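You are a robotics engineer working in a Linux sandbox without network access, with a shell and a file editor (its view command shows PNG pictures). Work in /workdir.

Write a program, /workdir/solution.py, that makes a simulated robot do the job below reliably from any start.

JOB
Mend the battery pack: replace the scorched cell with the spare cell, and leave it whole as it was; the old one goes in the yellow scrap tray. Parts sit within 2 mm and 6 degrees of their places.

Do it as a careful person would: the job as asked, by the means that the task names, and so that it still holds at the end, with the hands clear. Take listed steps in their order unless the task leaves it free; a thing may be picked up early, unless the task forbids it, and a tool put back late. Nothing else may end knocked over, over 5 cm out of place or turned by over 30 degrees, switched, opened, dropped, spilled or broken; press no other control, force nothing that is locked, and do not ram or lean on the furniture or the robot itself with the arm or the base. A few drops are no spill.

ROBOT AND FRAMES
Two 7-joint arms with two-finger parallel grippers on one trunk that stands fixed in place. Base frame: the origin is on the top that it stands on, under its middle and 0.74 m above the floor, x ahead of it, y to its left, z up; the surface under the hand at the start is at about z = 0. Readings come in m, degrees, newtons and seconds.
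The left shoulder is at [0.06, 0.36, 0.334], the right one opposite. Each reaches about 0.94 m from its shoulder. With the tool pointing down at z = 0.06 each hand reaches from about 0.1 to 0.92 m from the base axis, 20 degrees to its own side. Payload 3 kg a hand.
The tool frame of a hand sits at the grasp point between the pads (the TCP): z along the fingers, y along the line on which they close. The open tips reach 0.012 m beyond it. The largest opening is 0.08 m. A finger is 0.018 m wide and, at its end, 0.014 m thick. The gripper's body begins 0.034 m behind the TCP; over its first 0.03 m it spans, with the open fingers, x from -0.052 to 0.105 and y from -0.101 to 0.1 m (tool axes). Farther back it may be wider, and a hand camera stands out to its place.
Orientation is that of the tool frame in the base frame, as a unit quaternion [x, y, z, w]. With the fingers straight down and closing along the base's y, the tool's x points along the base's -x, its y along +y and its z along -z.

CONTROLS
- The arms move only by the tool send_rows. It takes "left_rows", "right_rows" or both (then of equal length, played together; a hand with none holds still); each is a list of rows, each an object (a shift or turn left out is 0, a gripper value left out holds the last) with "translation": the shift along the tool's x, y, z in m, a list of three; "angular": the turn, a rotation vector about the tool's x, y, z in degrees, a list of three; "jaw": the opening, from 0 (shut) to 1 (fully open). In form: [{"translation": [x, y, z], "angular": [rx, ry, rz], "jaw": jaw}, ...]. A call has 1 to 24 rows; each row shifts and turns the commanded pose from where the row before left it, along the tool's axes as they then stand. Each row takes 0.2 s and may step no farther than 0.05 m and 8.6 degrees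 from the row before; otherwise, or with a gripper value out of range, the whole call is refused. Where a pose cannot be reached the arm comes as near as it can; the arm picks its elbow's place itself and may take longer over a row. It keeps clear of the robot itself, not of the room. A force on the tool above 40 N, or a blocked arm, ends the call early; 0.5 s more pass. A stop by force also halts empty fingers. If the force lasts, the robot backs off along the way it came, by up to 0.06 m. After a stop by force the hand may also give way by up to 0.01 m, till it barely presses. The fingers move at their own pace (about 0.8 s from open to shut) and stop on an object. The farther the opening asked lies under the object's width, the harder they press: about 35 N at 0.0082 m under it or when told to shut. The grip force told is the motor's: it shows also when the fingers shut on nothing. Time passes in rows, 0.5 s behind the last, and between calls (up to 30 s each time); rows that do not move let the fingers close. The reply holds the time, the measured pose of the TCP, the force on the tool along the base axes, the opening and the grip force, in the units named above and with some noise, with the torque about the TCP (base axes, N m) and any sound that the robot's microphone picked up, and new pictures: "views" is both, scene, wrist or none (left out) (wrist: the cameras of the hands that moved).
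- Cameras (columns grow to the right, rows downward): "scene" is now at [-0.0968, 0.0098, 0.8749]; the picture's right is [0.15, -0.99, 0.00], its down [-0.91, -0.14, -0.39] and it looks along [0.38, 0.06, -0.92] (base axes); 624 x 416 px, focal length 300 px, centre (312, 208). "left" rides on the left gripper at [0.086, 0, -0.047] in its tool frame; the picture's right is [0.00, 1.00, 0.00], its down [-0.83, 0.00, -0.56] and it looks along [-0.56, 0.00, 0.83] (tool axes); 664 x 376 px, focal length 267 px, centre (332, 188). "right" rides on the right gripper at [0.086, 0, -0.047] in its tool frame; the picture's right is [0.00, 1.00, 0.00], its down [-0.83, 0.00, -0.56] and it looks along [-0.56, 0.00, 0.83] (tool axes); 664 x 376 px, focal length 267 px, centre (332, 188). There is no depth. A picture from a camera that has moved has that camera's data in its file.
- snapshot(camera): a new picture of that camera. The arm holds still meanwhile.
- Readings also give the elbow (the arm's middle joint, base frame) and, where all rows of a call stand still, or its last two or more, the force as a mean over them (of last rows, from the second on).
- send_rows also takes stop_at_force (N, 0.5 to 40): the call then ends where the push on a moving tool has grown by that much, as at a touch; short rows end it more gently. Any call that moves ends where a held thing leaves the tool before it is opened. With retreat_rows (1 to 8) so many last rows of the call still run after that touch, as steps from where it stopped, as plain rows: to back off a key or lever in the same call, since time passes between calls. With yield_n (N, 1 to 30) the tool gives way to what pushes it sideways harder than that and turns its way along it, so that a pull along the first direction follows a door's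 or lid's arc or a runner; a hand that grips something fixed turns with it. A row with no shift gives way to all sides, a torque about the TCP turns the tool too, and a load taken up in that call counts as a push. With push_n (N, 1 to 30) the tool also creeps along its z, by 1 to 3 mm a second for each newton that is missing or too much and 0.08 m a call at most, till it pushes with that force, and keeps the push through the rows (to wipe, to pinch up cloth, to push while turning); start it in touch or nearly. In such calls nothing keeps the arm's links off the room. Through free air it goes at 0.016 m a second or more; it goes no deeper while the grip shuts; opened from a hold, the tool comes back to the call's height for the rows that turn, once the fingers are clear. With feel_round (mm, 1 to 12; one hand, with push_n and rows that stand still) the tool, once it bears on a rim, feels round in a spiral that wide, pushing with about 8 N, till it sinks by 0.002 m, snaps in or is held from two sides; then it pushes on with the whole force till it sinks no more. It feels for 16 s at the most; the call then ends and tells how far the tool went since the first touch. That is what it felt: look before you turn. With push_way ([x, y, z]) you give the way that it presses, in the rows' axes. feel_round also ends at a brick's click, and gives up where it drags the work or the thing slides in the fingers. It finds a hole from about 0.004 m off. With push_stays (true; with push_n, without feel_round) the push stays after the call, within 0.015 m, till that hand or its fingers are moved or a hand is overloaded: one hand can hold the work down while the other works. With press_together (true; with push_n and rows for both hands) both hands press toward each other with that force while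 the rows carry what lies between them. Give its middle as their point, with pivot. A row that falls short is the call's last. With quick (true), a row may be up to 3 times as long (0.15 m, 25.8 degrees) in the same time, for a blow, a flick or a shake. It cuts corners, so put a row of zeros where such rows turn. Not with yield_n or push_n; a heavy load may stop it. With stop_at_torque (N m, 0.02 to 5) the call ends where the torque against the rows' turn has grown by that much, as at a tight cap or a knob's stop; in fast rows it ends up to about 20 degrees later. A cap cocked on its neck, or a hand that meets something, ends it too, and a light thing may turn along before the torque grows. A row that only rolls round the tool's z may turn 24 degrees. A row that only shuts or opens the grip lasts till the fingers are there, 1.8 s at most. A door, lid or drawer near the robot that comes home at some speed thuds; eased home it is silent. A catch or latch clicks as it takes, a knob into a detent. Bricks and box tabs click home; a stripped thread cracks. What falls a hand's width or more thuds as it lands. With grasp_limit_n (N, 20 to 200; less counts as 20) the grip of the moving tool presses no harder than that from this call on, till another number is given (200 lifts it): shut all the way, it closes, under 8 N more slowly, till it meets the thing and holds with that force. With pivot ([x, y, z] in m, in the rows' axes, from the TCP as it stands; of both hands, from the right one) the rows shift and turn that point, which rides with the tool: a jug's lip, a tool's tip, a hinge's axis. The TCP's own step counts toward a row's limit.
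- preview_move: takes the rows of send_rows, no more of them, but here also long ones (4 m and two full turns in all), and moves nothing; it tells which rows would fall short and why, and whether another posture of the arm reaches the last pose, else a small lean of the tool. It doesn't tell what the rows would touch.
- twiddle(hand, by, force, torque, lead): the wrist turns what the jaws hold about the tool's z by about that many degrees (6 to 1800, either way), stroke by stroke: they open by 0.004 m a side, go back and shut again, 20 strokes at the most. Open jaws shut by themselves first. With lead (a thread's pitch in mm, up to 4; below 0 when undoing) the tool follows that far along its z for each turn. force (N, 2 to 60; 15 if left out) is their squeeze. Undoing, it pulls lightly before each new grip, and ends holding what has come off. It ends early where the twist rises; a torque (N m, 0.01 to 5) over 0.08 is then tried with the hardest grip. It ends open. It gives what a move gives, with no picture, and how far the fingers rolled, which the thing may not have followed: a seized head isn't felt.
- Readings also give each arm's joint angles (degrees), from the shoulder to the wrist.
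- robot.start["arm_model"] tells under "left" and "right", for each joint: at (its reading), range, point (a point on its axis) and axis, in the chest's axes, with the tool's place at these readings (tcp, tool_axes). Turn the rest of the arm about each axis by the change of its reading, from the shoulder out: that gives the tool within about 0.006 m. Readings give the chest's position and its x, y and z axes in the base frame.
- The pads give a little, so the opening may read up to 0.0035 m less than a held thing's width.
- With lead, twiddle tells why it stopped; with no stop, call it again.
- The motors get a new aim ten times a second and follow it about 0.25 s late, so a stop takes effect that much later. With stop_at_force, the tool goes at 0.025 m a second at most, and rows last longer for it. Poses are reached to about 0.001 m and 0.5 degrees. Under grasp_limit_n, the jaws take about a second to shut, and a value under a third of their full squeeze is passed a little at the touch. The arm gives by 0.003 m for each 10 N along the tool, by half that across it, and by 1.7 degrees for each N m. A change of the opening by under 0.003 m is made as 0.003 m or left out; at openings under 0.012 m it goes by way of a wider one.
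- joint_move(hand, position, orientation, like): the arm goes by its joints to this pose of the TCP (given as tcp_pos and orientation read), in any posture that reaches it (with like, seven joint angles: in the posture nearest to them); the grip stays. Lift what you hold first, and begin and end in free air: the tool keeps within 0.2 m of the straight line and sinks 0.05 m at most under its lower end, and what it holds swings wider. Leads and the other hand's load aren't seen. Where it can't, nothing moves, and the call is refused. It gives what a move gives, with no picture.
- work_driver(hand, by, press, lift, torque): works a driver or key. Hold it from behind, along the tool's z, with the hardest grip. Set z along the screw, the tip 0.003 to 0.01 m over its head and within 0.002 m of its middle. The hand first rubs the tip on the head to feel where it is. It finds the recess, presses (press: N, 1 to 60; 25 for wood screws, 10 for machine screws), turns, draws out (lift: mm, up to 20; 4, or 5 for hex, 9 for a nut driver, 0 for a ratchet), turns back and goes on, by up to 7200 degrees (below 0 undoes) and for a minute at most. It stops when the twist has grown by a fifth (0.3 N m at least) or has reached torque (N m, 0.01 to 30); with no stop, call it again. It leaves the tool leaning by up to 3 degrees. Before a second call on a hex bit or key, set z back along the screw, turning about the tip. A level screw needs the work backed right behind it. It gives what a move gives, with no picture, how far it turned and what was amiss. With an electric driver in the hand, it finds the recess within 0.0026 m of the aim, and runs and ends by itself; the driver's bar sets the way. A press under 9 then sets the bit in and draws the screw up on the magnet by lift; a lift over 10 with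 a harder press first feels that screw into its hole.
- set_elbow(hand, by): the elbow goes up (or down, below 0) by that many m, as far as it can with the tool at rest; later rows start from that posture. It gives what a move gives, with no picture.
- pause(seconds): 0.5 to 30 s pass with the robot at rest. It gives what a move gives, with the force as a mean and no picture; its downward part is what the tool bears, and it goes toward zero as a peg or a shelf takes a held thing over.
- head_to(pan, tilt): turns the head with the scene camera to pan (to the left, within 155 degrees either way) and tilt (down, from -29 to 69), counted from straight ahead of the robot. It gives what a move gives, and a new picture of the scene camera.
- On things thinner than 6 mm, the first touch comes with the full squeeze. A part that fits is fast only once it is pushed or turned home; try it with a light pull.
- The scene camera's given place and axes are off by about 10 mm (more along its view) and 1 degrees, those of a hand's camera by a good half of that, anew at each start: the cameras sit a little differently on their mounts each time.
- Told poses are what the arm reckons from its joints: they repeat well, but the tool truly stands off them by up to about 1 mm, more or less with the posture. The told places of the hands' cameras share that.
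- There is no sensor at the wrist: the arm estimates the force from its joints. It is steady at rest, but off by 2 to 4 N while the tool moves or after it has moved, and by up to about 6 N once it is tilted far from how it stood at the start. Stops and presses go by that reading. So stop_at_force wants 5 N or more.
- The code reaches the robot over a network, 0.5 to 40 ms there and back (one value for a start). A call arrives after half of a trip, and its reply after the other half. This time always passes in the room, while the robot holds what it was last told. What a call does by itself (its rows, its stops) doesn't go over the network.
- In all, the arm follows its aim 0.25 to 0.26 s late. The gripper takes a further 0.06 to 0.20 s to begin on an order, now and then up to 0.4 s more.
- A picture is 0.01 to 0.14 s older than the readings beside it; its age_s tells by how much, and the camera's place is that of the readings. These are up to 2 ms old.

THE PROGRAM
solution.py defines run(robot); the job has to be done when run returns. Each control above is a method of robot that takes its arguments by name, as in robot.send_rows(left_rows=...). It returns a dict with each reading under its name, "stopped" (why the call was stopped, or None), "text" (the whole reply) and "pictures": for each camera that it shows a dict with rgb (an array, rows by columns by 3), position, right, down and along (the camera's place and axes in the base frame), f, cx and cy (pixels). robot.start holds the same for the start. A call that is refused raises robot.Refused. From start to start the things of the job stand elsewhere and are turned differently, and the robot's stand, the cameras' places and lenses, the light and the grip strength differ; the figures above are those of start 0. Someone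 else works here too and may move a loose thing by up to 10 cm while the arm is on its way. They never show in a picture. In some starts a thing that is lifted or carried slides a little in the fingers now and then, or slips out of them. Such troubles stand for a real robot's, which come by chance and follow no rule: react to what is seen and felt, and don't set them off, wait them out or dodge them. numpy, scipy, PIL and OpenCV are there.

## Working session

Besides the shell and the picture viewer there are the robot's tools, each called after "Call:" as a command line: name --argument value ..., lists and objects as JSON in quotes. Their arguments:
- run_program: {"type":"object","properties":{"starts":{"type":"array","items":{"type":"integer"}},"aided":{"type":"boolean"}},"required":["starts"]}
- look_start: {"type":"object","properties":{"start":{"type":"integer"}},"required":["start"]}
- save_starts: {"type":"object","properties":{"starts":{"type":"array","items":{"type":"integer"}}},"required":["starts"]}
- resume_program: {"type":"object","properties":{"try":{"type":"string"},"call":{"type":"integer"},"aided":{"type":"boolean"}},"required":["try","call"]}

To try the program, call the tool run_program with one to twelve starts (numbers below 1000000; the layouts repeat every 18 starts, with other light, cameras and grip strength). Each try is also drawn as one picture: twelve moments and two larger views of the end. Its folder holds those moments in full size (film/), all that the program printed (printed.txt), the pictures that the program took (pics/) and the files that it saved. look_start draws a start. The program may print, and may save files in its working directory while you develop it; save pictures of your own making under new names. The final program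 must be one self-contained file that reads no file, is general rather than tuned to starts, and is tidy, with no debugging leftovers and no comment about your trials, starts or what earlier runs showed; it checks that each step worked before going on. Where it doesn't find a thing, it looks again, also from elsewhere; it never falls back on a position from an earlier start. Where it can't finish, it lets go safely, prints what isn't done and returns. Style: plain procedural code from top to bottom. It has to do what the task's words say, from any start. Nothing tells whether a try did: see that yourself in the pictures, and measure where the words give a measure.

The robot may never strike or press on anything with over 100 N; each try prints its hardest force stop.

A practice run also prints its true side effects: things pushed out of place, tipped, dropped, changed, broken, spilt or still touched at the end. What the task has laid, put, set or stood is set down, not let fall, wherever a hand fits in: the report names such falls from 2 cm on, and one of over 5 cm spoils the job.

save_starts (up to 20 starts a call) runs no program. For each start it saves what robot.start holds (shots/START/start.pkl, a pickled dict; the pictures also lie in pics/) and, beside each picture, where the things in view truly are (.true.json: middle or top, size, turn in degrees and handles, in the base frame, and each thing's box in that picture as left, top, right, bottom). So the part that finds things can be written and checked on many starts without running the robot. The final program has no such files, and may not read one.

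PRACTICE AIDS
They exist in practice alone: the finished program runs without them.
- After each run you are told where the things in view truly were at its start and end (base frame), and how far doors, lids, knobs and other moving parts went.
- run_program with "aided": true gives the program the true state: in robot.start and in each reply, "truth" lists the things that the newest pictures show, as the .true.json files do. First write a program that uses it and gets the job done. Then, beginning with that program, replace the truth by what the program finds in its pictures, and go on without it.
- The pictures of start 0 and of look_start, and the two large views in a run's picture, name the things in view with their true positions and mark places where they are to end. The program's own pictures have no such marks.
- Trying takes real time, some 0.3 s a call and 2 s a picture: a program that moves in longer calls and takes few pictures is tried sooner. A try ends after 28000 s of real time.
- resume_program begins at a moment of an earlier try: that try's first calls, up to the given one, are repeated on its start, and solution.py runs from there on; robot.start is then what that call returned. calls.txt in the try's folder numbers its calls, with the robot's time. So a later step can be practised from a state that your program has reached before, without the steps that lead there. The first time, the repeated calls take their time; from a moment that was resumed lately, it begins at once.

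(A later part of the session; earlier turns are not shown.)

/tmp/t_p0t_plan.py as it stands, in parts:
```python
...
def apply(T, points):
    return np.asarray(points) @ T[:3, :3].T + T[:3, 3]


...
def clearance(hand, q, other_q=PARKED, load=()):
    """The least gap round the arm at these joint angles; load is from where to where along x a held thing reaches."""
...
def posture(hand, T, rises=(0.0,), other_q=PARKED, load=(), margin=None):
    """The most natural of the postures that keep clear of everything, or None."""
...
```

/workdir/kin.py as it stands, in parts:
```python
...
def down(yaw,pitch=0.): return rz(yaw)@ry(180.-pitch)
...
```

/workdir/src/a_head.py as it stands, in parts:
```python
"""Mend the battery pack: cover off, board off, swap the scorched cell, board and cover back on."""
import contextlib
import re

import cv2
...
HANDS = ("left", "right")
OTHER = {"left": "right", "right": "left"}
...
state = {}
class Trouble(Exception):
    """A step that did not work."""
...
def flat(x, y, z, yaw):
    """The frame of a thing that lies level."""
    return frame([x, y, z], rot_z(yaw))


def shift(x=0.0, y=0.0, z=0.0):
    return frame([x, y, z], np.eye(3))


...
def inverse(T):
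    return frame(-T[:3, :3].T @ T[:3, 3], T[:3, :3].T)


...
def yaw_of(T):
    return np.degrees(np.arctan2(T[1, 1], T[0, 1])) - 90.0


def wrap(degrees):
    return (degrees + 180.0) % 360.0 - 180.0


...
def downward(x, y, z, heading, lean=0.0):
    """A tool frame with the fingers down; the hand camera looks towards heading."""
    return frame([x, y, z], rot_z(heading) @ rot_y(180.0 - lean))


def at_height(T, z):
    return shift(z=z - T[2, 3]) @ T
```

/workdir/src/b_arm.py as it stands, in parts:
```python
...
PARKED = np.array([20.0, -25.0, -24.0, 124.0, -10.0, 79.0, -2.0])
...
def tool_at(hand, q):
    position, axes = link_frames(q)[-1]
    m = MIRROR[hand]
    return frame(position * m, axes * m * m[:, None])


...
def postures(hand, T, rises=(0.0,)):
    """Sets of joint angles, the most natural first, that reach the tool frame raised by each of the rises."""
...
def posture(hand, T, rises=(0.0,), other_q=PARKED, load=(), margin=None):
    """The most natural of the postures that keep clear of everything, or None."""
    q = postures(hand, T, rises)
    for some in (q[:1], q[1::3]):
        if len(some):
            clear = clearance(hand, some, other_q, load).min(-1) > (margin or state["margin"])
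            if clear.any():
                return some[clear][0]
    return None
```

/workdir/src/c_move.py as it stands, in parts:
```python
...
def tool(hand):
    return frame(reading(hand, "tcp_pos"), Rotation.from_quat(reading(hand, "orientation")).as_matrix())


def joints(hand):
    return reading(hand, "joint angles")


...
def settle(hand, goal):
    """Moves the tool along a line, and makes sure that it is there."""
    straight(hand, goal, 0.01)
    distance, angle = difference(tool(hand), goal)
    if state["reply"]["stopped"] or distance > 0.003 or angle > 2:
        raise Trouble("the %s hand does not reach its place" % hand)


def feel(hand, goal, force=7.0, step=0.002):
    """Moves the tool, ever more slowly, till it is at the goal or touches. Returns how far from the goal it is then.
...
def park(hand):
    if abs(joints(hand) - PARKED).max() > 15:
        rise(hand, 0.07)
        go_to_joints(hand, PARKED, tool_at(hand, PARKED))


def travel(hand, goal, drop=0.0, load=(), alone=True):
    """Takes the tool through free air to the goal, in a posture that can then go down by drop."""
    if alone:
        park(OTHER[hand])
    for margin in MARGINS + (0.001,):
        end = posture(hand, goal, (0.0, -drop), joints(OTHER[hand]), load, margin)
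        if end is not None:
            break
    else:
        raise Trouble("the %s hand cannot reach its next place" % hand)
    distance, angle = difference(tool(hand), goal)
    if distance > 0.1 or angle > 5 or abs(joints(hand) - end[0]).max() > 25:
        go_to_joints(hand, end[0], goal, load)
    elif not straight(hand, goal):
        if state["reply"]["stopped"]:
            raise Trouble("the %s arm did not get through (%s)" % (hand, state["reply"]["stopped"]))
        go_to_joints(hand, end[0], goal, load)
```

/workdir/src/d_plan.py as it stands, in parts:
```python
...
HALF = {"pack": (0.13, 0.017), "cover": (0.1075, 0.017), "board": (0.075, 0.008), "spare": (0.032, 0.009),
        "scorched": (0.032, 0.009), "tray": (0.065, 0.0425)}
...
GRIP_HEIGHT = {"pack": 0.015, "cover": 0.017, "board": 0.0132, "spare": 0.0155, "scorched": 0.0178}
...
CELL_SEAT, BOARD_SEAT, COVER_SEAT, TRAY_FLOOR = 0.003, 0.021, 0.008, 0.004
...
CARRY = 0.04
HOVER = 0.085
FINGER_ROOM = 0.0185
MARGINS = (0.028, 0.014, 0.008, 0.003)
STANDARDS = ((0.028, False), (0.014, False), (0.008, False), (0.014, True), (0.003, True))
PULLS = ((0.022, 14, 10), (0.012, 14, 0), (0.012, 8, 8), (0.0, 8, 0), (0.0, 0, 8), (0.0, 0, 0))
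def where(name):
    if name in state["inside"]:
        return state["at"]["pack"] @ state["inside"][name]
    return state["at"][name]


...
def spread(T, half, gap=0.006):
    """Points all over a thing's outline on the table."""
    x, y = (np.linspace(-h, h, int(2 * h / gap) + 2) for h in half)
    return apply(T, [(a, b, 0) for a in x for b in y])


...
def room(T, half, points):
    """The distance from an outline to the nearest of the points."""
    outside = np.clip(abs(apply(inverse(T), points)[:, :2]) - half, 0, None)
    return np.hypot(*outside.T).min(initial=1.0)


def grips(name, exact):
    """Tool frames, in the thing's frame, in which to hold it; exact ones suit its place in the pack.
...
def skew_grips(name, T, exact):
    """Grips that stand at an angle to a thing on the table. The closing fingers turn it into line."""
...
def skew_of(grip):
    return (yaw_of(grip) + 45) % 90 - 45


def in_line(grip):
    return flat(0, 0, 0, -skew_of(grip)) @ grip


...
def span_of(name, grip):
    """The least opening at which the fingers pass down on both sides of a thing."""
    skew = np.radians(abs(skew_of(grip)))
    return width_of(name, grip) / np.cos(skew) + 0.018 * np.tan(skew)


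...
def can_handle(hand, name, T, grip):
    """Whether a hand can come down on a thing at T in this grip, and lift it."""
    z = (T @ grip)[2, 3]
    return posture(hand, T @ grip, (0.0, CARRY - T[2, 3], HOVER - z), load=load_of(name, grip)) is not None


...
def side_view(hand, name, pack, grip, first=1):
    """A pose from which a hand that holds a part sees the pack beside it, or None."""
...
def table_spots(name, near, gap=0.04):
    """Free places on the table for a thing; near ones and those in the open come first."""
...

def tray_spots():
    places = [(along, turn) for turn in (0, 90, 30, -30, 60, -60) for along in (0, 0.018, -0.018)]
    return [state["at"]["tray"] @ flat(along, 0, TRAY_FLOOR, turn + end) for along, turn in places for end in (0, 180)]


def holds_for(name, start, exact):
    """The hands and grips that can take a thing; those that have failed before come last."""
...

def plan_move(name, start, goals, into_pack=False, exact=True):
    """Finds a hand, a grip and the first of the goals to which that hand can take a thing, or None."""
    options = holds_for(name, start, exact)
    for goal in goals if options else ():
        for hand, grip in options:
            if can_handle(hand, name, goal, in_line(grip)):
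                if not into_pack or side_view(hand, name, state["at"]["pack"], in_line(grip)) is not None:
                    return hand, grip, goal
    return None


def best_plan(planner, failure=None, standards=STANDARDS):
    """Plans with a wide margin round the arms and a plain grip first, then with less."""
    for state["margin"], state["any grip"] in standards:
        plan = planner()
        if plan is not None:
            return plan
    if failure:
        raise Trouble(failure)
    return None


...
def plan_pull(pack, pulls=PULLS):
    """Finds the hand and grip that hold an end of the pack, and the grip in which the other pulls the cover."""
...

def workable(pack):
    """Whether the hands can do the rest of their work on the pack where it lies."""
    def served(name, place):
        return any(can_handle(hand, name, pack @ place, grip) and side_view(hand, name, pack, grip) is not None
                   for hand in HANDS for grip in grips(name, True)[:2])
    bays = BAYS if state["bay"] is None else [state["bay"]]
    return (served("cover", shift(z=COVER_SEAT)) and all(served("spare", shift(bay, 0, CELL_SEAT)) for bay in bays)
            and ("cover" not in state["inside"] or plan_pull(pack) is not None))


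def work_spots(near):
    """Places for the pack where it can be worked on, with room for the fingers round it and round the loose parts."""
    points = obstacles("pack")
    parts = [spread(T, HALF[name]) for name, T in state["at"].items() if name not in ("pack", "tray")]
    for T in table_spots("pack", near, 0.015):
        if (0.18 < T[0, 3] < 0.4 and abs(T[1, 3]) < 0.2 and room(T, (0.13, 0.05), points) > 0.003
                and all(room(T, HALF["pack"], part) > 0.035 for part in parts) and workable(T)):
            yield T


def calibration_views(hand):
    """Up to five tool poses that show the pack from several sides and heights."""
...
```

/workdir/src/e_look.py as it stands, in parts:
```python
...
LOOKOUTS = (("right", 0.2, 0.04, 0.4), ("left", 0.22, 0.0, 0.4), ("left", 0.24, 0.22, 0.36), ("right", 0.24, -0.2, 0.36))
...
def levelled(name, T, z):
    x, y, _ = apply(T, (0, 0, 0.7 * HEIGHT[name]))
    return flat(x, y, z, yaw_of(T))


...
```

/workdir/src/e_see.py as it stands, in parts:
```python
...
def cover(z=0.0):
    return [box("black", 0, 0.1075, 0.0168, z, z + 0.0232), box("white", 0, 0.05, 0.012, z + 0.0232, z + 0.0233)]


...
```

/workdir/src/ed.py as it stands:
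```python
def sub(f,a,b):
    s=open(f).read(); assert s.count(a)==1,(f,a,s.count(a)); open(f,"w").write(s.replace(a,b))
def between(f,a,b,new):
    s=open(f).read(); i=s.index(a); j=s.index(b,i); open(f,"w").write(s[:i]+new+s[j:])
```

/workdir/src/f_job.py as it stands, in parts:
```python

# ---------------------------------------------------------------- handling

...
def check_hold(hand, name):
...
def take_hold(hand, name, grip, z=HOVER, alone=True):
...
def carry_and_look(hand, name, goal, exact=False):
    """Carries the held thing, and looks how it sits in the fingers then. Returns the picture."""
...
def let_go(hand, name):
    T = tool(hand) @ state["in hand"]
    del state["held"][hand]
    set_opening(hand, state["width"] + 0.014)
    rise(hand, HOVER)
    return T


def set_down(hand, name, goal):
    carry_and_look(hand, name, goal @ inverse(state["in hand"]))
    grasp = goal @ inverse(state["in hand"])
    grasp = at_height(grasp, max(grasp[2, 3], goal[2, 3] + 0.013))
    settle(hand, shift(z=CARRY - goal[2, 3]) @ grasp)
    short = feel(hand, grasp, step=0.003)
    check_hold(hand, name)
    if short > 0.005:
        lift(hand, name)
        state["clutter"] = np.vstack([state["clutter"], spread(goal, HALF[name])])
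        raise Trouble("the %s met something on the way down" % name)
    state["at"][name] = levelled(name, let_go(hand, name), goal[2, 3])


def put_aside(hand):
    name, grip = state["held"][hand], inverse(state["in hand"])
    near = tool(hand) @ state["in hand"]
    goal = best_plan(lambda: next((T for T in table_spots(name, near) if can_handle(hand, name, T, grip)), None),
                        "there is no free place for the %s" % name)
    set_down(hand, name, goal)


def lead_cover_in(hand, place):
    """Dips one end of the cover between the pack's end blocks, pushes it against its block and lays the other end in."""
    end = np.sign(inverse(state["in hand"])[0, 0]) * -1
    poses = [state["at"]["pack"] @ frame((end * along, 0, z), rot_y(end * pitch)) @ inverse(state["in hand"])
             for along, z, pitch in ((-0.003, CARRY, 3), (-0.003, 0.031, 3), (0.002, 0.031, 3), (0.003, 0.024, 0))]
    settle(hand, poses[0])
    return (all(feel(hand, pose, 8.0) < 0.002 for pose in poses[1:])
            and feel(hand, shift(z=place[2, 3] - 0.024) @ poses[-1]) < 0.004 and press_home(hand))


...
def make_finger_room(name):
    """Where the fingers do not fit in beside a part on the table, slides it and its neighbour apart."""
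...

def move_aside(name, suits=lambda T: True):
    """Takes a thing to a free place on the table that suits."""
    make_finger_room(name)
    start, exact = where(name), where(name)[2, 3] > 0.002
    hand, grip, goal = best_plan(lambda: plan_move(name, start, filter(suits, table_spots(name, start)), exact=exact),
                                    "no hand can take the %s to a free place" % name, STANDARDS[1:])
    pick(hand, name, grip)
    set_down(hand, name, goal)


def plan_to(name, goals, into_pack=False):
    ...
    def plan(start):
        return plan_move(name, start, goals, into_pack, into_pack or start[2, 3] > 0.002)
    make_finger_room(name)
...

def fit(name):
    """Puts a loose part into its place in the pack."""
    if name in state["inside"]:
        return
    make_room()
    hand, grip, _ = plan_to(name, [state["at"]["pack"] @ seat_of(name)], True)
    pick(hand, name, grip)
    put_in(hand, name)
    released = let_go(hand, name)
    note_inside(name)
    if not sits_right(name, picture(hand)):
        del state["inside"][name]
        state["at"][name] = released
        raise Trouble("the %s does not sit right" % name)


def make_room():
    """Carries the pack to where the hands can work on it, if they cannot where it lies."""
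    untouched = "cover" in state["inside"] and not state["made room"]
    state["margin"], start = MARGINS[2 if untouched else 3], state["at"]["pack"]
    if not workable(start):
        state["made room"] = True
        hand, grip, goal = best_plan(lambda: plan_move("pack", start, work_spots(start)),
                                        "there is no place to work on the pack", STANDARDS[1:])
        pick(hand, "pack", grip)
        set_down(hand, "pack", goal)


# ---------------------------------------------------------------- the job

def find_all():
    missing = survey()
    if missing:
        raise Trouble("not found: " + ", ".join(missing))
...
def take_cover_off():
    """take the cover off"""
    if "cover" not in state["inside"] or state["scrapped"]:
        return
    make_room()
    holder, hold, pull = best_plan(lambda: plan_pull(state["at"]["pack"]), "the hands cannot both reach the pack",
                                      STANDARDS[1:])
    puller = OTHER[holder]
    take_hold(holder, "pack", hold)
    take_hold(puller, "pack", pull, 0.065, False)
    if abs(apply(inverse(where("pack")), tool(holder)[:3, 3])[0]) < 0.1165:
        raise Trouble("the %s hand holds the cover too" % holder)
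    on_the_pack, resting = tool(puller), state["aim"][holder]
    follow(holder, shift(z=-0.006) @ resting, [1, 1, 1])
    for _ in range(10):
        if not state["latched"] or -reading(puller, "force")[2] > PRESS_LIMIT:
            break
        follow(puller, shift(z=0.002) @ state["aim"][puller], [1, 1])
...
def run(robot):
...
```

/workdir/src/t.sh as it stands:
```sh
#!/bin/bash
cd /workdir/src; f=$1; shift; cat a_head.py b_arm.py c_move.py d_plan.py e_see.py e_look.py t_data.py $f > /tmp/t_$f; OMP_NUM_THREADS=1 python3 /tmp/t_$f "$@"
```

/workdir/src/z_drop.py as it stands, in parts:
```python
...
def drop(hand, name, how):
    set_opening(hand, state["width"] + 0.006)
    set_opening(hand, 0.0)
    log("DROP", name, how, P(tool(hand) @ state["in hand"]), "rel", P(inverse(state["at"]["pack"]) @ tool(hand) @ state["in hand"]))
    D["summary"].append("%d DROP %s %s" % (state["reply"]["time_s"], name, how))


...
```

```bash
cd /workdir/src; cat > t_dry.py <<'EOF'

import sys, time
class Refused(Exception): pass
class R: Refused = Refused
def put(hand, T, q):
    r = state["reply"]
    r[hand + "_tcp_pos"] = T[:3, 3]; r[hand + "_orientation"] = Rotation.from_matrix(T[:3, :3]).as_quat(); r[hand + "_joint angles"] = q
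    state["aim"][hand] = T
def follow(hand, goal, shares, opening=None, **o):
    q = postures(hand, goal)[:, 0]
    if len(q):
        near = q[np.argmin(np.linalg.norm(q - joints(hand), axis=1))]
    else:
        near = joints(hand); N["noik"] += 1
    if sys._getframe(1).f_code.co_name == "take_cover_off" and goal[2, 3] > tool(hand)[2, 3]:
        state["latched"] = False
    put(hand, goal, near)
    return True
def swing(hand, q, goal): put(hand, goal, q); N["legs"] += 1
def set_opening(hand, opening, **o):
    state["reply"][hand + "_width"] = opening or state["width"]
def picture(hand): return None
def without(*a): return None
def look_again(name, shot): return 0.0
def measure_held(hand, name, shot):
    state["at"][name] = tool(hand) @ state["in hand"]; return True
def sits_right(*a): return True
def lies_in_tray(*a): return True
def scorched_bay(s): return L["bay"]
def press_home(hand):
    state["latched"] = True; return True
def survey():
    hand, *place = LOOKOUTS[0]
    travel(hand, downward(*place, 0, -10))
    if "leaflet" not in state:
        state["leaflet"] = L["leaflet"] @ shift(y=-0.0965)
        state["at"].update({n: L[n] for n in ("pack", "spare", "tray")})
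    state["clutter"] = np.vstack([spread(L["leaflet"], (0.21, 0.0965), 0.012), spread(L["rest"], (0.038, 0.018))])
    return []
def calibrate(hand):
    if hand in state["calibrated"]: return
    views = calibration_views(hand)
    for v in views: travel(hand, v)
    if len(views) < 3: raise Trouble("too few views")
    state["calibrated"].add(hand)
_pick = pick
def pick(hand, name, grip):
    N["picks"] += name[:2] + ("*" if abs(skew_of(grip)) > 1 else "") + " "; _pick(hand, name, grip)
_print = print
def print(t):
    t = t.replace("While about to ", "")
    if t not in N["said"]: N["said"].append(t)
def P(T): return '(%.3f %.3f %.0f)' % (T[0, 3], T[1, 3], wrap(yaw_of(T)))
def layout(seed):
    g = np.random.default_rng(seed); u = g.uniform
    while True:
        L = {"leaflet": flat(u(.51, .62), u(-.08, .22), 0, u(-105, -73)), "pack": flat(u(.14, .37), u(-.05, .15), 0, np.clip(g.normal(-105, 22), -160, -50)),
             "spare": flat(u(.14, .37), u(-.36, .17), 0, u(-180, 180)), "tray": flat(u(.19, .4), u(-.07, .36), 0, u(-170, -50)),
             "rest": flat(g.choice([.278, .278, .228]), g.choice([-.115, -.165, -.215]), 0, -90)}
        H = dict(HALF, leaflet=(0.21, 0.0965), rest=(0.038, 0.018))
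        if all(room(L[a], H[a], spread(L[b], H[b])) > (0.025 if "rest" in (a, b) else 0.045) for a in L for b in L if a < b):
            L["bay"] = 0.0
            return L
ATTEMPTS = 3
for seed in (range(int(sys.argv[1]), int(sys.argv[2]), int(sys.argv[3])) if len(sys.argv) > 2 else [int(sys.argv[1])]):
    L = layout(seed); N = {"noik": 0, "legs": 0, "picks": "", "said": []}
    robot = R(); robot.start = {"stopped": None, "text": ""}
    state["reply"] = robot.start; state["aim"] = {}
    for hand in HANDS:
        put(hand, tool_at(hand, PARKED), PARKED); robot.start[hand + "_width"] = 0.08; robot.start[hand + "_force"] = [0, 0, 0]
    t = time.time(); run(robot)
    ok = N["said"] == ["The pack is mended."]
    _print(seed, "ok" if ok else " ".join(n + P(L[n]) for n in ("pack", "spare", "tray", "leaflet")) + " " + " | ".join(x[:90] for x in N["said"]), N["picks"], "noik", N["noik"], "%.0fs" % (time.time() - t), flush=True)
EOF
cat > dry.sh <<'EOF'
#!/bin/bash
cd /workdir/src; cat a_head.py b_arm.py c_move.py d_plan.py e_see.py e_look.py f_job.py t_dry.py > /tmp/dry.py
for k in 0 1; do OMP_NUM_THREADS=1 timeout 560 python3 /tmp/dry.py $(($1+k)) $2 2 > /tmp/d$k 2>&1 & done; wait; sort -n /tmp/d[01] > /tmp/dry.txt; grep -c " ok " /tmp/dry.txt; grep -v " ok " /tmp/dry.txt
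EOF
chmod +x dry.sh; ./dry.sh 0 60; grep " ok " /tmp/dry.txt | head -8
```

```text
7
1 pack(0.185 0.149 -66) spare(0.199 -0.321 -87) tray(0.350 0.230 -155) leaflet(0.599 0.023 -88) put the spare cell in: no hand can take the spare to a free place. | Not done: put the spare cell in; put the board back; snap the cover on; put the pack back  pa* bo sc  noik 0 6s
8 pack(0.144 0.118 -69) spare(0.154 -0.329 -120) tray(0.335 0.082 -73) leaflet(0.611 -0.062 -103) put the spare cell in: no hand can take the spare to a free place. | Not done: put the spare cell in; put the board back; snap the cover on; put the pack back  pa* bo sc  noik 0 6s
12 pack(0.229 -0.039 -111) spare(0.142 -0.253 37) tray(0.244 0.290 -56) leaflet(0.564 0.093 -74) put the spare cell in: no hand can take the spare to a free place. | Not done: put the spare cell in; put the board back; snap the cover on; put the pack back  bo sc  noik 0 5s
0 ok pa bo sc sp bo co pa  noik 0 8s
2 ok bo sc sp bo co  noik 0 4s
3 ok bo sc sp bo co  noik 0 4s
4 ok pa bo sc sp bo co pa  noik 0 3s
6 ok pa bo sc sp bo co pa  noik 0 6s
10 ok pa bo sc sp bo co pa  noik 0 3s
14 ok bo sc sp bo co  noik 0 2s
```

```bash
cd /workdir/src; sed -i 's/^ATTEMPTS = 3/ATTEMPTS = 2\nimport faulthandler, os\nif os.environ.get("FH"): faulthandler.dump_traceback_later(40, exit=True)/; s/t = time.time(); run(robot)/t = time.time(); os.environ.get("FH") and _print(" ".join(n + P(L[n]) for n in ("pack", "spare", "tray", "leaflet")), flush=True); run(robot)/' t_dry.py; cat a_head.py b_arm.py c_move.py d_plan.py e_see.py e_look.py f_job.py t_dry.py > /tmp/dry.py; for s in 5 16; do FH=1 OMP_NUM_THREADS=1 python3 /tmp/dry.py $s > /tmp/e$s 2>&1 & done; wait; for s in 5 16; do grep -v numpy /tmp/e$s | sed 's/.*line//' | tr '\n' ' '; echo; done
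```

```text
pack(0.194 0.014 -129) spare(0.257 -0.092 -95) tray(0.193 0.331 -160) leaflet(0.587 0.055 -79) Timeout (0:00:40)! Thread 0x00007fced3af3780 (most recent call first):  34 in rot_y  165 in postures  211 in posture  533 in can_handle  594 in plan_move  1448 in plan  592 in plan_move  1439 in <lambda>  603 in best_plan  1439 in move_aside  1454 in plan_to  1559 in scrap_old_cell  1675 in run  1758 in <module> 
pack(0.301 0.076 -99) spare(0.142 0.141 -41) tray(0.205 0.355 -82) leaflet(0.578 0.031 -103) Timeout (0:00:40)! Thread 0x00007f3bc28a8780 (most recent call first):  26 in rot_z  126 in link_frames  144 in arm_balls  197 in clearance  214 in posture  533 in can_handle  594 in plan_move  1448 in plan  592 in plan_move  1439 in <lambda>  603 in best_plan  1439 in move_aside  1454 in plan_to  1559 in scrap_old_cell  1675 in run  1758 in <module> 
```

```bash
cd /workdir; grep -H "MOVED" runs/*/log.txt | sed 's/runs\///; s/\/log.txt//; s/see #[0-9]*//; s/ [sr][01]\.[0-9]*//g; s/err.*//' | cut -c1-140 | tail -30; cd src; cat > t_map2.py <<'EOF'
state.update(margin=0.003, calibrated={"left","right"}, leaflet=None, inside={}, at={}, clutter=np.zeros((0,3)))
state["any grip"]=True
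print("      "+" ".join("%2d"%(x*100) for x in np.arange(0.08,0.31,0.02)))
for y in np.arange(-0.46,0.01,0.03):
    row=""
    for x in np.arange(0.08,0.31,0.02):
        n=0
        for yaw in range(0,180,20):
            T=flat(x,y,0,yaw)
            n+=any(can_handle(h,"spare",T,g) for g in grips("spare",False)+skew_grips("spare",T,False) if span_of("spare",g)<0.074 for h in HANDS)
        row+=" %2d"%n
    print("%5.2f"%y+row,flush=True)
EOF
timeout 550 ./t.sh t_map2.py
```

```text
015_start6:[ 184.1] MOVED cover (0.3507 -0.0803 0.0011 -123.0) -> (0.4020 -0.0990 0.0005 -125.0)
018_start10:[ 186.9]  right carry scorched : tray q 0.53 (0.3128 -0.0737 -0.0007 -76.1) d [13.7 2.3 -0.7 | 0.0 0.0 0.2] 
020_start67:[ 208.7]  left above spare : spare q 0.89 (0.1618 -0.1513 -0.0007 79.1) d [-2.9 52.4 -0.7 | -0.0 -0.0 -76.0] 
020_start67:[ 211.3]  left above spare : spare q 0.90 (0.1588 -0.1717 -0.0004 76.8) d [-20.6 -0.9 -0.4 | -0.0 -0.0 -2.3] 
020_start70:[ 235.6]  right carry scorched : tray q 0.46 (0.1690 0.2738 0.0001 -76.5) d [-16.4 2.0 0.1 | 0.0 0.0 -0.2] 
020_start74:[ 291.6]  right carry scorched : scorched q 0.71 (0.2357 0.3031 0.0388 -79.5) d [-13.7 -0.2 -0.6 | 0.0 1.6 -0.0] 
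024_start66:[ 100.3]  left carry cover : cover q 0.63 (0.3689 -0.1427 0.0239 -114.7) d [2.3 0.0 -16.3 | -0.0 -6.7 -0.8] 
024_start76:[ 282.5]  right carry scorched : scorched q 0.91 (0.1994 0.2633 0.0408 -105.6) d [-14.3 0.4 0.6 | -0.0 -0.4 -0.0] 
024_start76:[ 377.8]  right close board : board q 0.88 (0.1574 0.0994 -0.0001 -92.7) d [-14.2 -54.8 -0.1 | 0.0 0.0 3.3] 
026_start82:[ 260.6]  left take_hold : cover (0.1847 -0.1992 0.0000 -68.0) d [39.0 12.8 0.0 | 0.0 0.0 -0.2] 
031_start85:[ 250.8]  right take_hold : board (0.1374 0.2069 0.0000 -98.9) d [-58.5 -45.6 0.0 | 0.0 0.0 2.5] 
038_start104:[ 201.4]  right take_hold : spare (0.3275 0.2392 0.0000 84.6) d [7.2 -82.1 0.0 | 0.0 0.0 -79.3] 
       8 10 12 14 16 18 20 22 24 26 28 30
-0.46  0  0  0  0  0  0  0  0  0  1  5  1
-0.43  0  0  0  0  0  0  0  0  5  5  8  7
-0.40  0  0  0  0  0  0  0  2  6  8  9  9
-0.37  0  0  0  0  0  0  0  1  8  9  9  9
-0.34  0  0  0  0  0  0  0  6  9  9  9  9
-0.31  0  0  0  0  0  0  0  9  9  9  9  9
-0.28  0  0  0  0  0  0  7  9  9  9  9  9
-0.25  0  0  0  0  0  8  9  9  9  9  9  9
-0.22  0  0  0  4  9  9  9  9  9  9  9  9
-0.19  9  9  9  9  9  9  9  9  9  9  9  9
-0.16  9  9  9  9  9  9  9  9  9  9  9  9
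-0.13  9  9  9  9  9  9  9  9  9  9  9  9
-0.10  8  9  9  9  9  9  9  9  9  9  9  9
-0.07  1  9  9  9  9  9  9  9  9  9  9  9
-0.04  0  0  9  9  9  9  9  9  9  9  9  9
-0.01  0  0  3  9  9  9  9  9  9  9  9  9
```

```bash
cd /workdir/src; mkdir -p old/v5; cp [a-f]_*.py old/v5/; cat ed.py; python3 - <<'EOF'
from ed import *
between("d_plan.py", 'def plan_move(', 'def best_plan(', '''def can_bring(hand, name, goal, grip, into_pack):
    return (can_handle(hand, name, goal, grip)
            and (not into_pack or side_view(hand, name, state["at"]["pack"], grip) is not None))


def plan_move(name, goals, into_pack=False):
    """Finds a hand, a grip and the first of the goals to which that hand can take a thing, or None."""
    start = where(name)
    options = holds_for(name, start, into_pack or name == "pack" or start[2, 3] > 0.002)
    for goal in goals if options else ():
        for hand, grip in options:
            if can_bring(hand, name, goal, in_line(grip), into_pack):
                return hand, grip, goal
    return None


def relay_spots(name, near, goals, into_pack):
    """Free places on the table from which some hand can take a thing on to one of the goals."""
    options = [(hand, grip) for hand in HANDS for grip in grips(name, into_pack or name == "pack")
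               if any(can_bring(hand, name, goal, grip, into_pack) for goal in goals)]
    for T in table_spots(name, near) if options else ():
        if any(can_handle(hand, name, T, grip) for hand, grip in options):
            yield T


''')
between("f_job.py", 'def move_aside(', 'def fit(', '''def move_aside(name, spots=table_spots):
    """Takes a thing to a free place on the table."""
    make_finger_room(name)
    hand, grip, goal = best_plan(lambda: plan_move(name, spots(name, where(name))),
                                 "no hand can take the %s to a free place" % name, STANDARDS[1:])
    pick(hand, name, grip)
    set_down(hand, name, goal)


def plan_to(name, goals, into_pack=False):
    """Plans a thing's move to one of the goals; where no hand can do that at once, it is first laid elsewhere."""
    make_finger_room(name)
    for _ in range(2):
        plan = best_plan(lambda: plan_move(name, goals, into_pack))
        if plan is not None:
            return plan
        move_aside(name, functools.partial(relay_spots, goals=goals, into_pack=into_pack))
    raise Trouble("no hand can take the %s to its place" % name)


''')
sub("f_job.py", '''        hand, grip, goal = best_plan(lambda: plan_move("pack", start, work_spots(start)),
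                                        "there is no place to work on the pack", STANDARDS[1:])
''', '''        hand, grip, goal = best_plan(lambda: plan_move("pack", work_spots(start)),
                                     "there is no place to work on the pack", STANDARDS[1:])
''')
sub("a_head.py", "import contextlib\n", "import contextlib\nimport functools\n")
sub("t_dry.py", '''        if all(room(L[a]''', '''        if min(np.hypot(L[a][0, 3] - .06, abs(L[a][1, 3]) - .36) for a in ("spare", "tray")) > 0.165 and all(room(L[a]''')
EOF
grep -n "def plan_move" -A3 d_plan.py; grep -n "def best_plan" d_plan.py; grep -n "def fit" f_job.py
```

```text
def sub(f,a,b):
    s=open(f).read(); assert s.count(a)==1,(f,a,s.count(a)); open(f,"w").write(s.replace(a,b))
def between(f,a,b,new):
    s=open(f).read(); i=s.index(a); j=s.index(b,i); open(f,"w").write(s[:i]+new+s[j:])
166:def plan_move(name, goals, into_pack=False):
167-    """Finds a hand, a grip and the first of the goals to which that hand can take a thing, or None."""
168-    start = where(name)
169-    options = holds_for(name, start, into_pack or name == "pack" or start[2, 3] > 0.002)
186:def best_plan(planner, failure=None, standards=STANDARDS):
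223:def fit(name):
```

```bash
cd /workdir/src; python3 - <<'EOF'
from ed import *
sub("d_plan.py", 'into_pack or name == "pack" or start[2, 3] > 0.002', 'into_pack or start[2, 3] > 0.002')
sub("d_plan.py", 'grips(name, into_pack or name == "pack")', 'grips(name, into_pack)')
EOF
./dry.sh 0 120 | cut -c1-330; grep " ok " /tmp/dry.txt | awk '{print $NF}' | sort -n | tail -3; grep " ok " /tmp/dry.txt | grep -v "noik 0"
```

```text
112
1 pack(0.156 -0.034 -110) spare(0.273 0.067 -84) tray(0.249 0.285 -80) leaflet(0.516 0.112 -104) take the cover off: there is no place to work on the pack. | Not done: take the cover off; take the board off; put the scorched cell in the tray; put t  noik 0 4s
8 pack(0.154 0.142 -87) spare(0.268 -0.044 160) tray(0.305 0.077 -118) leaflet(0.512 -0.018 -98) take the cover off: there is no place to work on the pack. | Not done: take the cover off; take the board off; put the scorched cell in the tray; put t  noik 0 9s
24 pack(0.182 0.055 -78) spare(0.270 -0.292 28) tray(0.309 0.150 -106) leaflet(0.524 0.062 -96) take the cover off: the left hand cannot reach its next place. | Not done: take the cover off; take the board off; put the scorched cell in the tray; put t pa  noik 0 1s
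38 pack(0.145 0.006 -70) spare(0.256 0.067 68) tray(0.320 0.246 -64) leaflet(0.526 0.000 -102) take the cover off: there is no place to work on the pack. | Not done: take the cover off; take the board off; put the scorched cell in the tray; put t  noik 0 9s
45 pack(0.173 -0.050 -103) spare(0.361 -0.042 61) tray(0.325 0.176 -72) leaflet(0.563 0.203 -73) take the cover off: the right hand cannot reach its next place. | Not done: take the cover off; take the board off; put the scorched cell in the tray; put t pa*  noik 0 1s
60 pack(0.146 -0.034 -138) spare(0.249 0.167 164) tray(0.304 0.349 -64) leaflet(0.571 0.059 -83) take the cover off: the right hand cannot reach its next place. | Not done: take the cover off; take the board off; put the scorched cell in the tray; put t pa  noik 0 1s
63 pack(0.269 0.039 -84) spare(0.172 -0.132 106) tray(0.252 0.289 -134) leaflet(0.515 -0.012 -78) take the cover off: there is no clear way for the left hand. | Not done: take the cover off; take the board off; put the scorched cell in the tray; put t  noik 0 30s
104 pack(0.208 0.129 -139) spare(0.221 -0.161 40) tray(0.290 -0.018 -110) leaflet(0.515 -0.004 -92) take the cover off: there is no place to work on the pack. | Not done: take the cover off; take the board off; put the scorched cell in the tray; put t  noik 0 51s
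12s
13s
14s
```

```bash
cd /workdir/src; cat > /tmp/tr.py <<'EOF'
import traceback
class Trouble(Exception):
    def __init__(s, *a):
        super().__init__(*a)
        f = sys._getframe(1)
        _print(a[0], "<", " ".join(x.name for x in traceback.extract_stack()[::-1][1:8]))
        for k in ("hand", "goal", "drop", "load"):
            if k in f.f_locals:
                v = f.f_locals[k]
                _print("    ", k, (P(v), v[2, 3].round(3), v[:3, 2].round(2)) if k == "goal" else v, end="")
        if "hand" in f.f_locals: _print("\n     at", P(tool(f.f_locals["hand"])), joints(f.f_locals["hand"]).round(), "pack", P(where("pack")), state["margin"])
EOF
sed 's/^ATTEMPTS = 2/exec(open("\/tmp\/tr.py").read()); ATTEMPTS = 1/' /tmp/dry.py > /tmp/dry2.py; for s in 24 45 60 63; do OMP_NUM_THREADS=1 python3 /tmp/dry2.py $s | cut -c1-250 | head -6; done
```

```text
the left hand cannot reach its next place < travel hover take_hold take_cover_off run <module>
     hand left     goal ('(0.222 0.041 -58)', np.float64(0.065), array([ 0.09, -0.15, -0.98]))     drop 0.04     load ()
     at (0.491 0.429 -2) [ 20. -25. -24. 124. -10.  79.  -2.] pack (0.210 0.060 -58) 0.014
24 pack(0.182 0.055 -78) spare(0.270 -0.292 28) tray(0.309 0.150 -106) leaflet(0.524 0.062 -96) take the cover off: the left hand cannot reach its next place. | Not done: take the cover off; take the board off; put the scorched cell in the tray; put 
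the right hand cannot reach its next place < travel hover take_hold take_cover_off run <module>
     hand right     goal ('(0.202 -0.042 57)', np.float64(0.065), array([ 0.09,  0.15, -0.98]))     drop 0.04     load ()
     at (0.491 -0.429 2) [ 20. -25. -24. 124. -10.  79.  -2.] pack (0.190 -0.060 -123) 0.014
45 pack(0.173 -0.050 -103) spare(0.361 -0.042 61) tray(0.325 0.176 -72) leaflet(0.563 0.203 -73) take the cover off: the right hand cannot reach its next place. | Not done: take the cover off; take the board off; put the scorched cell in the tray; pu
the right hand cannot reach its next place < travel hover take_hold take_cover_off run <module>
     hand right     goal ('(0.216 -0.029 62)', np.float64(0.065), array([ 0.06,  0.12, -0.99]))     drop 0.04     load ()
     at (0.491 -0.429 2) [ 20. -25. -24. 124. -10.  79.  -2.] pack (0.210 -0.040 -118) 0.014
60 pack(0.146 -0.034 -138) spare(0.249 0.167 164) tray(0.304 0.349 -64) leaflet(0.571 0.059 -83) take the cover off: the right hand cannot reach its next place. | Not done: take the cover off; take the board off; put the scorched cell in the tray; pu
there is no clear way for the left hand < go_to_joints travel carry carry_and_look set_down put_aside take_cover_off
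     hand left     goal ('(0.411 0.348 -84)', np.float64(0.057), array([ 0.01, -0.14, -0.99]))     load (np.float64(-0.09540563917058037), np.float64(0.12070297693093877))
     at (0.271 0.027 -84) [ 40.  14.  16. 160.   3.  -0. -31.] pack (0.269 0.039 -84) 0.028
there is no clear way for the left hand < go_to_joints travel carry carry_and_look set_down put_aside empty_hands
     hand left     goal ('(0.411 0.348 -84)', np.float64(0.057), array([ 0.01, -0.14, -0.99]))     load (np.float64(-0.09540563917058037), np.float64(0.12070297693093877))
     at (0.271 0.027 -84) [ 40.  14.  16. 160.   3.  -0. -31.] pack (0.269 0.039 -84) 0.028
```

```bash
cd /workdir/src; python3 - <<'EOF'
from ed import *
sub("c_move.py", '''    """Takes the tool through free air to the goal, in a posture that can then go down by drop."""
    if alone:
        park(OTHER[hand])
    for margin in MARGINS + (0.001,):
''', '''    """Takes the tool through free air to the goal, in a posture that can then go down by drop.

    An arm that works alone takes the roomiest posture; two that work together keep to the planned margin."""
    if alone:
        park(OTHER[hand])
    for margin in [margin for margin in MARGINS if alone or margin <= state["margin"]] + [0.001]:
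''')
sub("f_job.py", '''    take_hold(holder, "pack", hold)
''', '''    park(puller)
    take_hold(holder, "pack", hold, alone=False)
''')
sub("f_job.py", '''take_hold(puller, "pack", pull, 0.065, False)''', '''take_hold(puller, "pack", pull, 0.065, alone=False)''')
between("f_job.py", 'def set_down(', 'def lead_cover_in(', '''def set_down(hand, name, goal):
    """Sets the held thing down. A place that it does not get to counts as taken."""
    clutter, state["clutter"] = state["clutter"], np.vstack([state["clutter"], spread(goal, HALF[name])])
    carry_and_look(hand, name, goal @ inverse(state["in hand"]))
    grasp = goal @ inverse(state["in hand"])
    grasp = at_height(grasp, max(grasp[2, 3], goal[2, 3] + 0.013))
    settle(hand, shift(z=CARRY - goal[2, 3]) @ grasp)
    short = feel(hand, grasp, step=0.003)
    check_hold(hand, name)
    if short > 0.005:
        raise Trouble("the %s met something on the way down" % name)
    state["at"][name] = levelled(name, let_go(hand, name), goal[2, 3])
    state["clutter"] = clutter


def put_aside(hand):
    name, grip = state["held"][hand], inverse(state["in hand"])
    near = tool(hand) @ state["in hand"]
    goal = best_plan(lambda: next((T for T in table_spots(name, near) if can_handle(hand, name, T, grip)), None),
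                     "there is no free place for the %s" % name)
    set_down(hand, name, goal)


''')
between("f_job.py", 'def make_room(', '# ------------', '''def make_room():
    """Carries the pack to where the hands can work on it, if they cannot where it lies."""
    def plan_place(failure=None):
        return best_plan(lambda: plan_move("pack", work_spots(where("pack"))), failure, STANDARDS[1:])
    untouched = "cover" in state["inside"] and not state["made room"]
    state["margin"] = MARGINS[2 if untouched else 3]
    if workable(where("pack")):
        return
    state["made room"], plan = True, plan_place()
    if plan is None and "spare" in state["at"] and abs(where("spare")[1, 3]) < WORK_WIDTH:
        move_aside("spare", outer_spots)
    hand, grip, goal = plan or plan_place("there is no place to work on the pack")
    pick(hand, "pack", grip)
    set_down(hand, "pack", goal)


''')
sub("d_plan.py", "abs(T[1, 3]) < 0.2 and", "abs(T[1, 3]) < WORK_WIDTH and")
sub("d_plan.py", "FINGER_ROOM = 0.0185\n", "FINGER_ROOM = 0.0185\nWORK_WIDTH = 0.2\n")
sub("d_plan.py", "def tray_spots():", '''def outer_spots(name, near):
    return (T for T in table_spots(name, near) if abs(T[1, 3]) > WORK_WIDTH + 0.03)


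def tray_spots():''')
EOF
cat a_head.py b_arm.py c_move.py d_plan.py e_see.py e_look.py f_job.py t_dry.py > /tmp/dry.py; (for s in 1 8 24 38; do OMP_NUM_THREADS=1 python3 /tmp/dry.py $s | cut -c1-250; done) & (for s in 45 60 63 104; do OMP_NUM_THREADS=1 python3 /tmp/dry.py $s | cut -c1-250; done); wait
```

```text
45 pack(0.173 -0.050 -103) spare(0.361 -0.042 61) tray(0.325 0.176 -72) leaflet(0.563 0.203 -73) take the cover off: the right hand cannot reach its next place. | Not done: take the cover off; take the board off; put the scorched cell in the tray; pu
60 pack(0.146 -0.034 -138) spare(0.249 0.167 164) tray(0.304 0.349 -64) leaflet(0.571 0.059 -83) take the cover off: the right hand cannot reach its next place. | Not done: take the cover off; take the board off; put the scorched cell in the tray; pu
63 pack(0.269 0.039 -84) spare(0.172 -0.132 106) tray(0.252 0.289 -134) leaflet(0.515 -0.012 -78) take the cover off: there is no clear way for the left hand. | The pack is mended. bo sc sp bo co  noik 0 14s
1 pack(0.156 -0.034 -110) spare(0.273 0.067 -84) tray(0.249 0.285 -80) leaflet(0.516 0.112 -104) take the cover off: there is no clear way for the right hand. | Not done: take the cover off; take the board off; put the scorched cell in the tray; put 
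8 pack(0.154 0.142 -87) spare(0.268 -0.044 160) tray(0.305 0.077 -118) leaflet(0.512 -0.018 -98) take the cover off: there is no place to work on the pack. | Not done: take the cover off; take the board off; put the scorched cell in the tray; put t s
24 pack(0.182 0.055 -78) spare(0.270 -0.292 28) tray(0.309 0.150 -106) leaflet(0.524 0.062 -96) take the cover off: the left hand cannot reach its next place. | Not done: take the cover off; take the board off; put the scorched cell in the tray; put 
38 ok sp pa* bo sc sp sp bo co pa  noik 0 13s
104 pack(0.208 0.129 -139) spare(0.221 -0.161 40) tray(0.290 -0.018 -110) leaflet(0.515 -0.004 -92) take the cover off: there is no place to work on the pack. | Not done: take the cover off; take the board off; put the scorched cell in the tray; put 
```

```bash
cd /workdir/src; cat >> /tmp/tr.py <<'EOF'
        if "cannot reach" in a[0]:
            h = f.f_locals["hand"]; g = f.f_locals["goal"]; d = f.f_locals["drop"]
            _print("   other", joints(OTHER[h]).round(), apply(inverse(where("pack")), tool(OTHER[h])[:3, 3]).round(3))
            q = postures(h, g, (0.0, -d)); _print(len(q), clearance(h, q, joints(OTHER[h])).round(3)[:12].tolist())
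            holder, hold, pull = plan_pull(where("pack"))
            _print(posture(holder, where("pack") @ hold, (0.0, 0.03, HOVER - hold[2, 3])).round()[0])
EOF
sed 's/^ATTEMPTS = 2/exec(open("\/tmp\/tr.py").read()); ATTEMPTS = 1/' /tmp/dry.py > /tmp/dry2.py; for s in 24 60 1; do OMP_NUM_THREADS=1 python3 /tmp/dry2.py $s | cut -c1-250 | head -6; done
```

```text
the left hand cannot reach its next place < travel hover take_hold take_cover_off run <module>
     hand left     goal ('(0.222 0.041 -58)', np.float64(0.065), array([ 0.09, -0.15, -0.98]))     drop 0.04     load ()
     at (0.491 0.429 -2) [ 20. -25. -24. 124. -10.  79.  -2.] pack (0.210 0.060 -58) 0.014
   other [  22.   24.   35.  155.   43.   -0. -112.] [0.121 0.    0.022]
27 [[-0.003, 0.001], [-0.003, 0.001], [-0.003, 0.001], [-0.003, 0.001], [-0.003, 0.001], [-0.003, 0.001], [-0.003, 0.001], [-0.003, 0.001], [-0.003, 0.001], [-0.003, 0.001], [-0.003, 0.001], [-0.003, 0.001]]
[  17.   24.   36.  157.   28.   -2. -100.]
the right hand cannot reach its next place < travel hover take_hold take_cover_off run <module>
     hand right     goal ('(0.216 -0.029 62)', np.float64(0.065), array([ 0.06,  0.12, -0.99]))     drop 0.04     load ()
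     at (0.491 -0.429 2) [ 20. -25. -24. 124. -10.  79.  -2.] pack (0.210 -0.040 -118) 0.014
   other [  35.   20.   24.  159.   43.   -2. -103.] [-0.121  0.     0.022]
47 [[-0.003, -0.001], [-0.003, -0.001], [-0.003, -0.001], [-0.003, -0.001], [-0.003, -0.001], [-0.003, -0.001], [-0.003, -0.001], [-0.003, -0.001], [-0.003, -0.001], [-0.003, -0.001], [-0.003, -0.001], [-0.003, -0.001]]
[ 31.  20.  25. 161.  28.  -3. -91.]
there is no clear way for the right hand < go_to_joints travel carry carry_and_look set_down put_aside take_cover_off
     hand right     goal ('(0.390 -0.240 50)', np.float64(0.057), array([ 0.09,  0.11, -0.99]))     load (np.float64(-0.10728885599547924), np.float64(0.10881976010603993))
     at (0.230 0.040 50) [ 76.  17.  -8. 153.  -2.   3.  21.] pack (0.230 0.040 -130) 0.028
there is no clear way for the right hand < go_to_joints travel carry carry_and_look set_down put_aside empty_hands
     hand right     goal ('(0.470 -0.260 50)', np.float64(0.057), array([ 0.09,  0.11, -0.99]))     load (np.float64(-0.10728885599547924), np.float64(0.10881976010603993))
     at (0.230 0.040 50) [ 76.  17.  -8. 153.  -2.   3.  21.] pack (0.230 0.040 -130) 0.028
```

```bash
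cd /workdir/src; python3 - <<'EOF'
from ed import *
sub("b_arm.py", "for some in (q[:1], q[1::3]):", "for some in (q[:1], q[1:]):")
sub("t_dry.py", "ATTEMPTS = 2", "ATTEMPTS = 3")
EOF
./dry.sh 0 120 | cut -c1-250; grep " ok " /tmp/dry.txt | awk '{print $NF}' | sort -n | tail -3; wc -l /tmp/dry.txt
```

```text
109
1 pack(0.156 -0.034 -110) spare(0.273 0.067 -84) tray(0.249 0.285 -80) leaflet(0.516 0.112 -104) take the cover off: there is no clear way for the right hand. | Not done: take the cover off; take the board off; put the scorched cell in the tray; put 
8 pack(0.154 0.142 -87) spare(0.268 -0.044 160) tray(0.305 0.077 -118) leaflet(0.512 -0.018 -98) take the cover off: there is no place to work on the pack. | Not done: take the cover off; take the board off; put the scorched cell in the tray; put t s
24 pack(0.182 0.055 -78) spare(0.270 -0.292 28) tray(0.309 0.150 -106) leaflet(0.524 0.062 -96) take the cover off: the left hand cannot reach its next place. | Not done: take the cover off; take the board off; put the scorched cell in the tray; put 
45 pack(0.173 -0.050 -103) spare(0.361 -0.042 61) tray(0.325 0.176 -72) leaflet(0.563 0.203 -73) take the cover off: the right hand cannot reach its next place. | Not done: take the cover off; take the board off; put the scorched cell in the tray; pu
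60 pack(0.146 -0.034 -138) spare(0.249 0.167 164) tray(0.304 0.349 -64) leaflet(0.571 0.059 -83) take the cover off: the right hand cannot reach its next place. | Not done: take the cover off; take the board off; put the scorched cell in the tray; pu
63 pack(0.269 0.039 -84) spare(0.172 -0.132 106) tray(0.252 0.289 -134) leaflet(0.515 -0.012 -78) take the cover off: there is no clear way for the left hand. | The pack is mended. bo sc sp bo co  noik 0 15s
104 pack(0.208 0.129 -139) spare(0.221 -0.161 40) tray(0.290 -0.018 -110) leaflet(0.515 -0.004 -92) take the cover off: there is no place to work on the pack. | Not done: take the cover off; take the board off; put the scorched cell in the tray; put 
16s
16s
19s
116 /tmp/dry.txt
```

```bash
cd /workdir/src; cat >> /tmp/tr.py <<'EOF'
_put = put
def put(hand, T, q):
    _put(hand, T, q)
    if "pack" in state.get("at", {}): _print("  ", hand, sys._getframe(1).f_code.co_name, P(T), T[2, 3].round(3), q.round(), state["margin"])
EOF
sed 's/^ATTEMPTS = 3/exec(open("\/tmp\/tr.py").read()); ATTEMPTS = 1/' /tmp/dry.py > /tmp/dry2.py; for s in 24; do OMP_NUM_THREADS=1 python3 /tmp/dry2.py $s | cut -c1-150 | grep -B9 -m1 "cannot reach"; done
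```

```text
   right follow (0.210 0.060 122) 0.065 [ 88.  21. -12. 134. -19.  44. -30.] 0.014
   right follow (0.210 0.060 122) 0.025 [ 86.  27. -10. 133. -21.  39. -28.] 0.014
   right follow (0.210 0.060 122) 0.085 [ 86.  18. -11. 135. -20.  47. -30.] 0.014
   right swing (0.202 0.043 123) 0.085 [ 71.  14.   0. 141.  -4.  39. -49.] 0.014
   right swing (0.212 0.029 125) 0.085 [ 54.  11.  12. 147.  11.  31. -68.] 0.014
   right swing (0.275 -0.043 122) 0.085 [  26.    7.   32.  159.   44.   13. -108.] 0.014
   right follow (0.275 -0.043 122) 0.048 [  22.   17.   35.  157.   43.    5. -110.] 0.014
   right follow (0.275 -0.043 122) 0.048 [  22.   17.   35.  157.   43.    5. -110.] 0.014
   right follow (0.275 -0.043 122) 0.022 [  22.   24.   35.  155.   43.   -0. -112.] 0.014
the left hand cannot reach its next place < travel hover take_hold take_cover_off run <module>
```

```bash
cd /workdir/src; cat >> /tmp/tr.py <<'EOF'
_pp = plan_pull
def plan_pull(pack, *a):
    r = _pp(pack, *a)
    if r and sys._getframe(1).f_code.co_name == "<lambda>":
        holder, hold, pull = r
        for T, rises in ((pack @ hold, (0.0, 0.03, HOVER - hold[2, 3])), (at_height(pack @ hold, HOVER), (0, hold[2, 3] - HOVER))):
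            q = postures(holder, T, rises)
            _print("PLAN", state["margin"], P(T), T[:3, 2].round(2), q[:8, 0, 6].round(), clearance(holder, q[:8]).min(-1).round(3), q[0].round().tolist())
    return r
EOF
sed 's/^ATTEMPTS = 3/exec(open("\/tmp\/tr.py").read()); ATTEMPTS = 1/' /tmp/dry.py > /tmp/dry2.py; for s in 24; do OMP_NUM_THREADS=1 python3 /tmp/dry2.py $s | grep -m2 PLAN; done; grep -n "def hover" -A4 f_job.py
```

```text
PLAN 0.014 (0.275 -0.043 122) [-0.13  0.2  -0.97] [-100. -102. -104. -106. -108.] [0.065 0.065 0.065 0.065 0.065] [[17.0, 24.0, 36.0, 157.0, 28.0, -2.0, -100.0], [13.0, 17.0, 41.0, 159.0, 30.0, 4.0, -100.0], [4.0, 9.0, 52.0, 160.0, 33.0, 11.0, -100.0]]
PLAN 0.014 (0.275 -0.043 122) [-0.13  0.2  -0.97] [-108. -106. -104. -100. -102.] [0.065 0.065 0.065 0.065 0.065] [[26.0, 7.0, 32.0, 159.0, 44.0, 13.0, -108.0], [20.0, 24.0, 36.0, 156.0, 38.0, -1.0, -108.0]]
31:def hover(hand, name, grip, z=HOVER, alone=True):
32-    """Takes a hand above a thing, and returns a picture in which that is still where it was."""
33-    grasp = where(name) @ grip
34-    travel(hand, at_height(grasp, z), z - grasp[2, 3], alone=alone)
35-    shot = picture(hand)
```

```bash
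cd /workdir/src; cp old/v5/c_move.py c_move.py; python3 - <<'EOF'
from ed import *
between("d_plan.py", "def plan_pull(", "def workable(", '''def plan_pull(pack):
    """Finds the hand and grip that hold an end of the pack, and the grip in which the other pulls the cover.

    Ways that have failed before come last."""
    ways = [(holder, end, *pull) for pull in PULLS for holder in HANDS for end in (0, 180)]
    for way in sorted(ways, key=state["failed"].count):
        holder, end, along, hold_lean, pull_lean = way
        hold = flat(0, 0, 0, end) @ downward(0.12 + 0.0001 * hold_lean, 0, 0.022, 180, hold_lean)
        pull = flat(0, 0, 0, end) @ downward(along, 0, COVER_SEAT + GRIP_HEIGHT["cover"], 0, pull_lean)
        holding = posture(holder, pack @ hold, (0.0, 0.03, HOVER - hold[2, 3]))
        if holding is not None:
            pulling = posture(OTHER[holder], pack @ pull, (0.0, 0.015, 0.04), holding[0])
            if pulling is not None and clearance(holder, holding, pulling[1]).min() > state["margin"]:
                return way, holder, hold, pull
    return None


''')
sub("f_job.py", '''    holder, hold, pull = best_plan(lambda: plan_pull(state["at"]["pack"]), "the hands cannot both reach the pack",
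                                      STANDARDS[1:])
''', '''    state["trying"], holder, hold, pull = best_plan(lambda: plan_pull(where("pack")),
                                                    "the hands cannot both reach the pack", STANDARDS[1:])
''')
sub("f_job.py", '''    park(puller)
    take_hold(holder, "pack", hold, alone=False)
''', '''    take_hold(holder, "pack", hold)
''')
sub("t_dry.py", "ATTEMPTS = 3", "ATTEMPTS = 5")
EOF
cat a_head.py b_arm.py c_move.py d_plan.py e_see.py e_look.py f_job.py t_dry.py > /tmp/dry.py; (for s in 24 1; do OMP_NUM_THREADS=1 python3 /tmp/dry.py $s | cut -c80-350; done) & (for s in 45 60; do OMP_NUM_THREADS=1 python3 /tmp/dry.py $s | cut -c80-350; done); wait
```

```text
(0.563 0.203 -73) take the cover off: the right hand cannot reach its next place. | The pack is mended. pa* bo sc sp bo co  noik 0 5s
0.524 0.062 -96) take the cover off: the left hand cannot reach its next place. | The pack is mended. pa bo sc sp bo co  noik 0 8s
(0.571 0.059 -83) take the cover off: the right hand cannot reach its next place. | The pack is mended. pa bo sc sp bo co pa  noik 0 8s
0.516 0.112 -104) take the cover off: there is no clear way for the right hand. | take the cover off: there is no free place for the cover. | Not done: take the cover off; take the board off; put the scorched cell in the tray; put t sp pa*  noik 0 75s
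```

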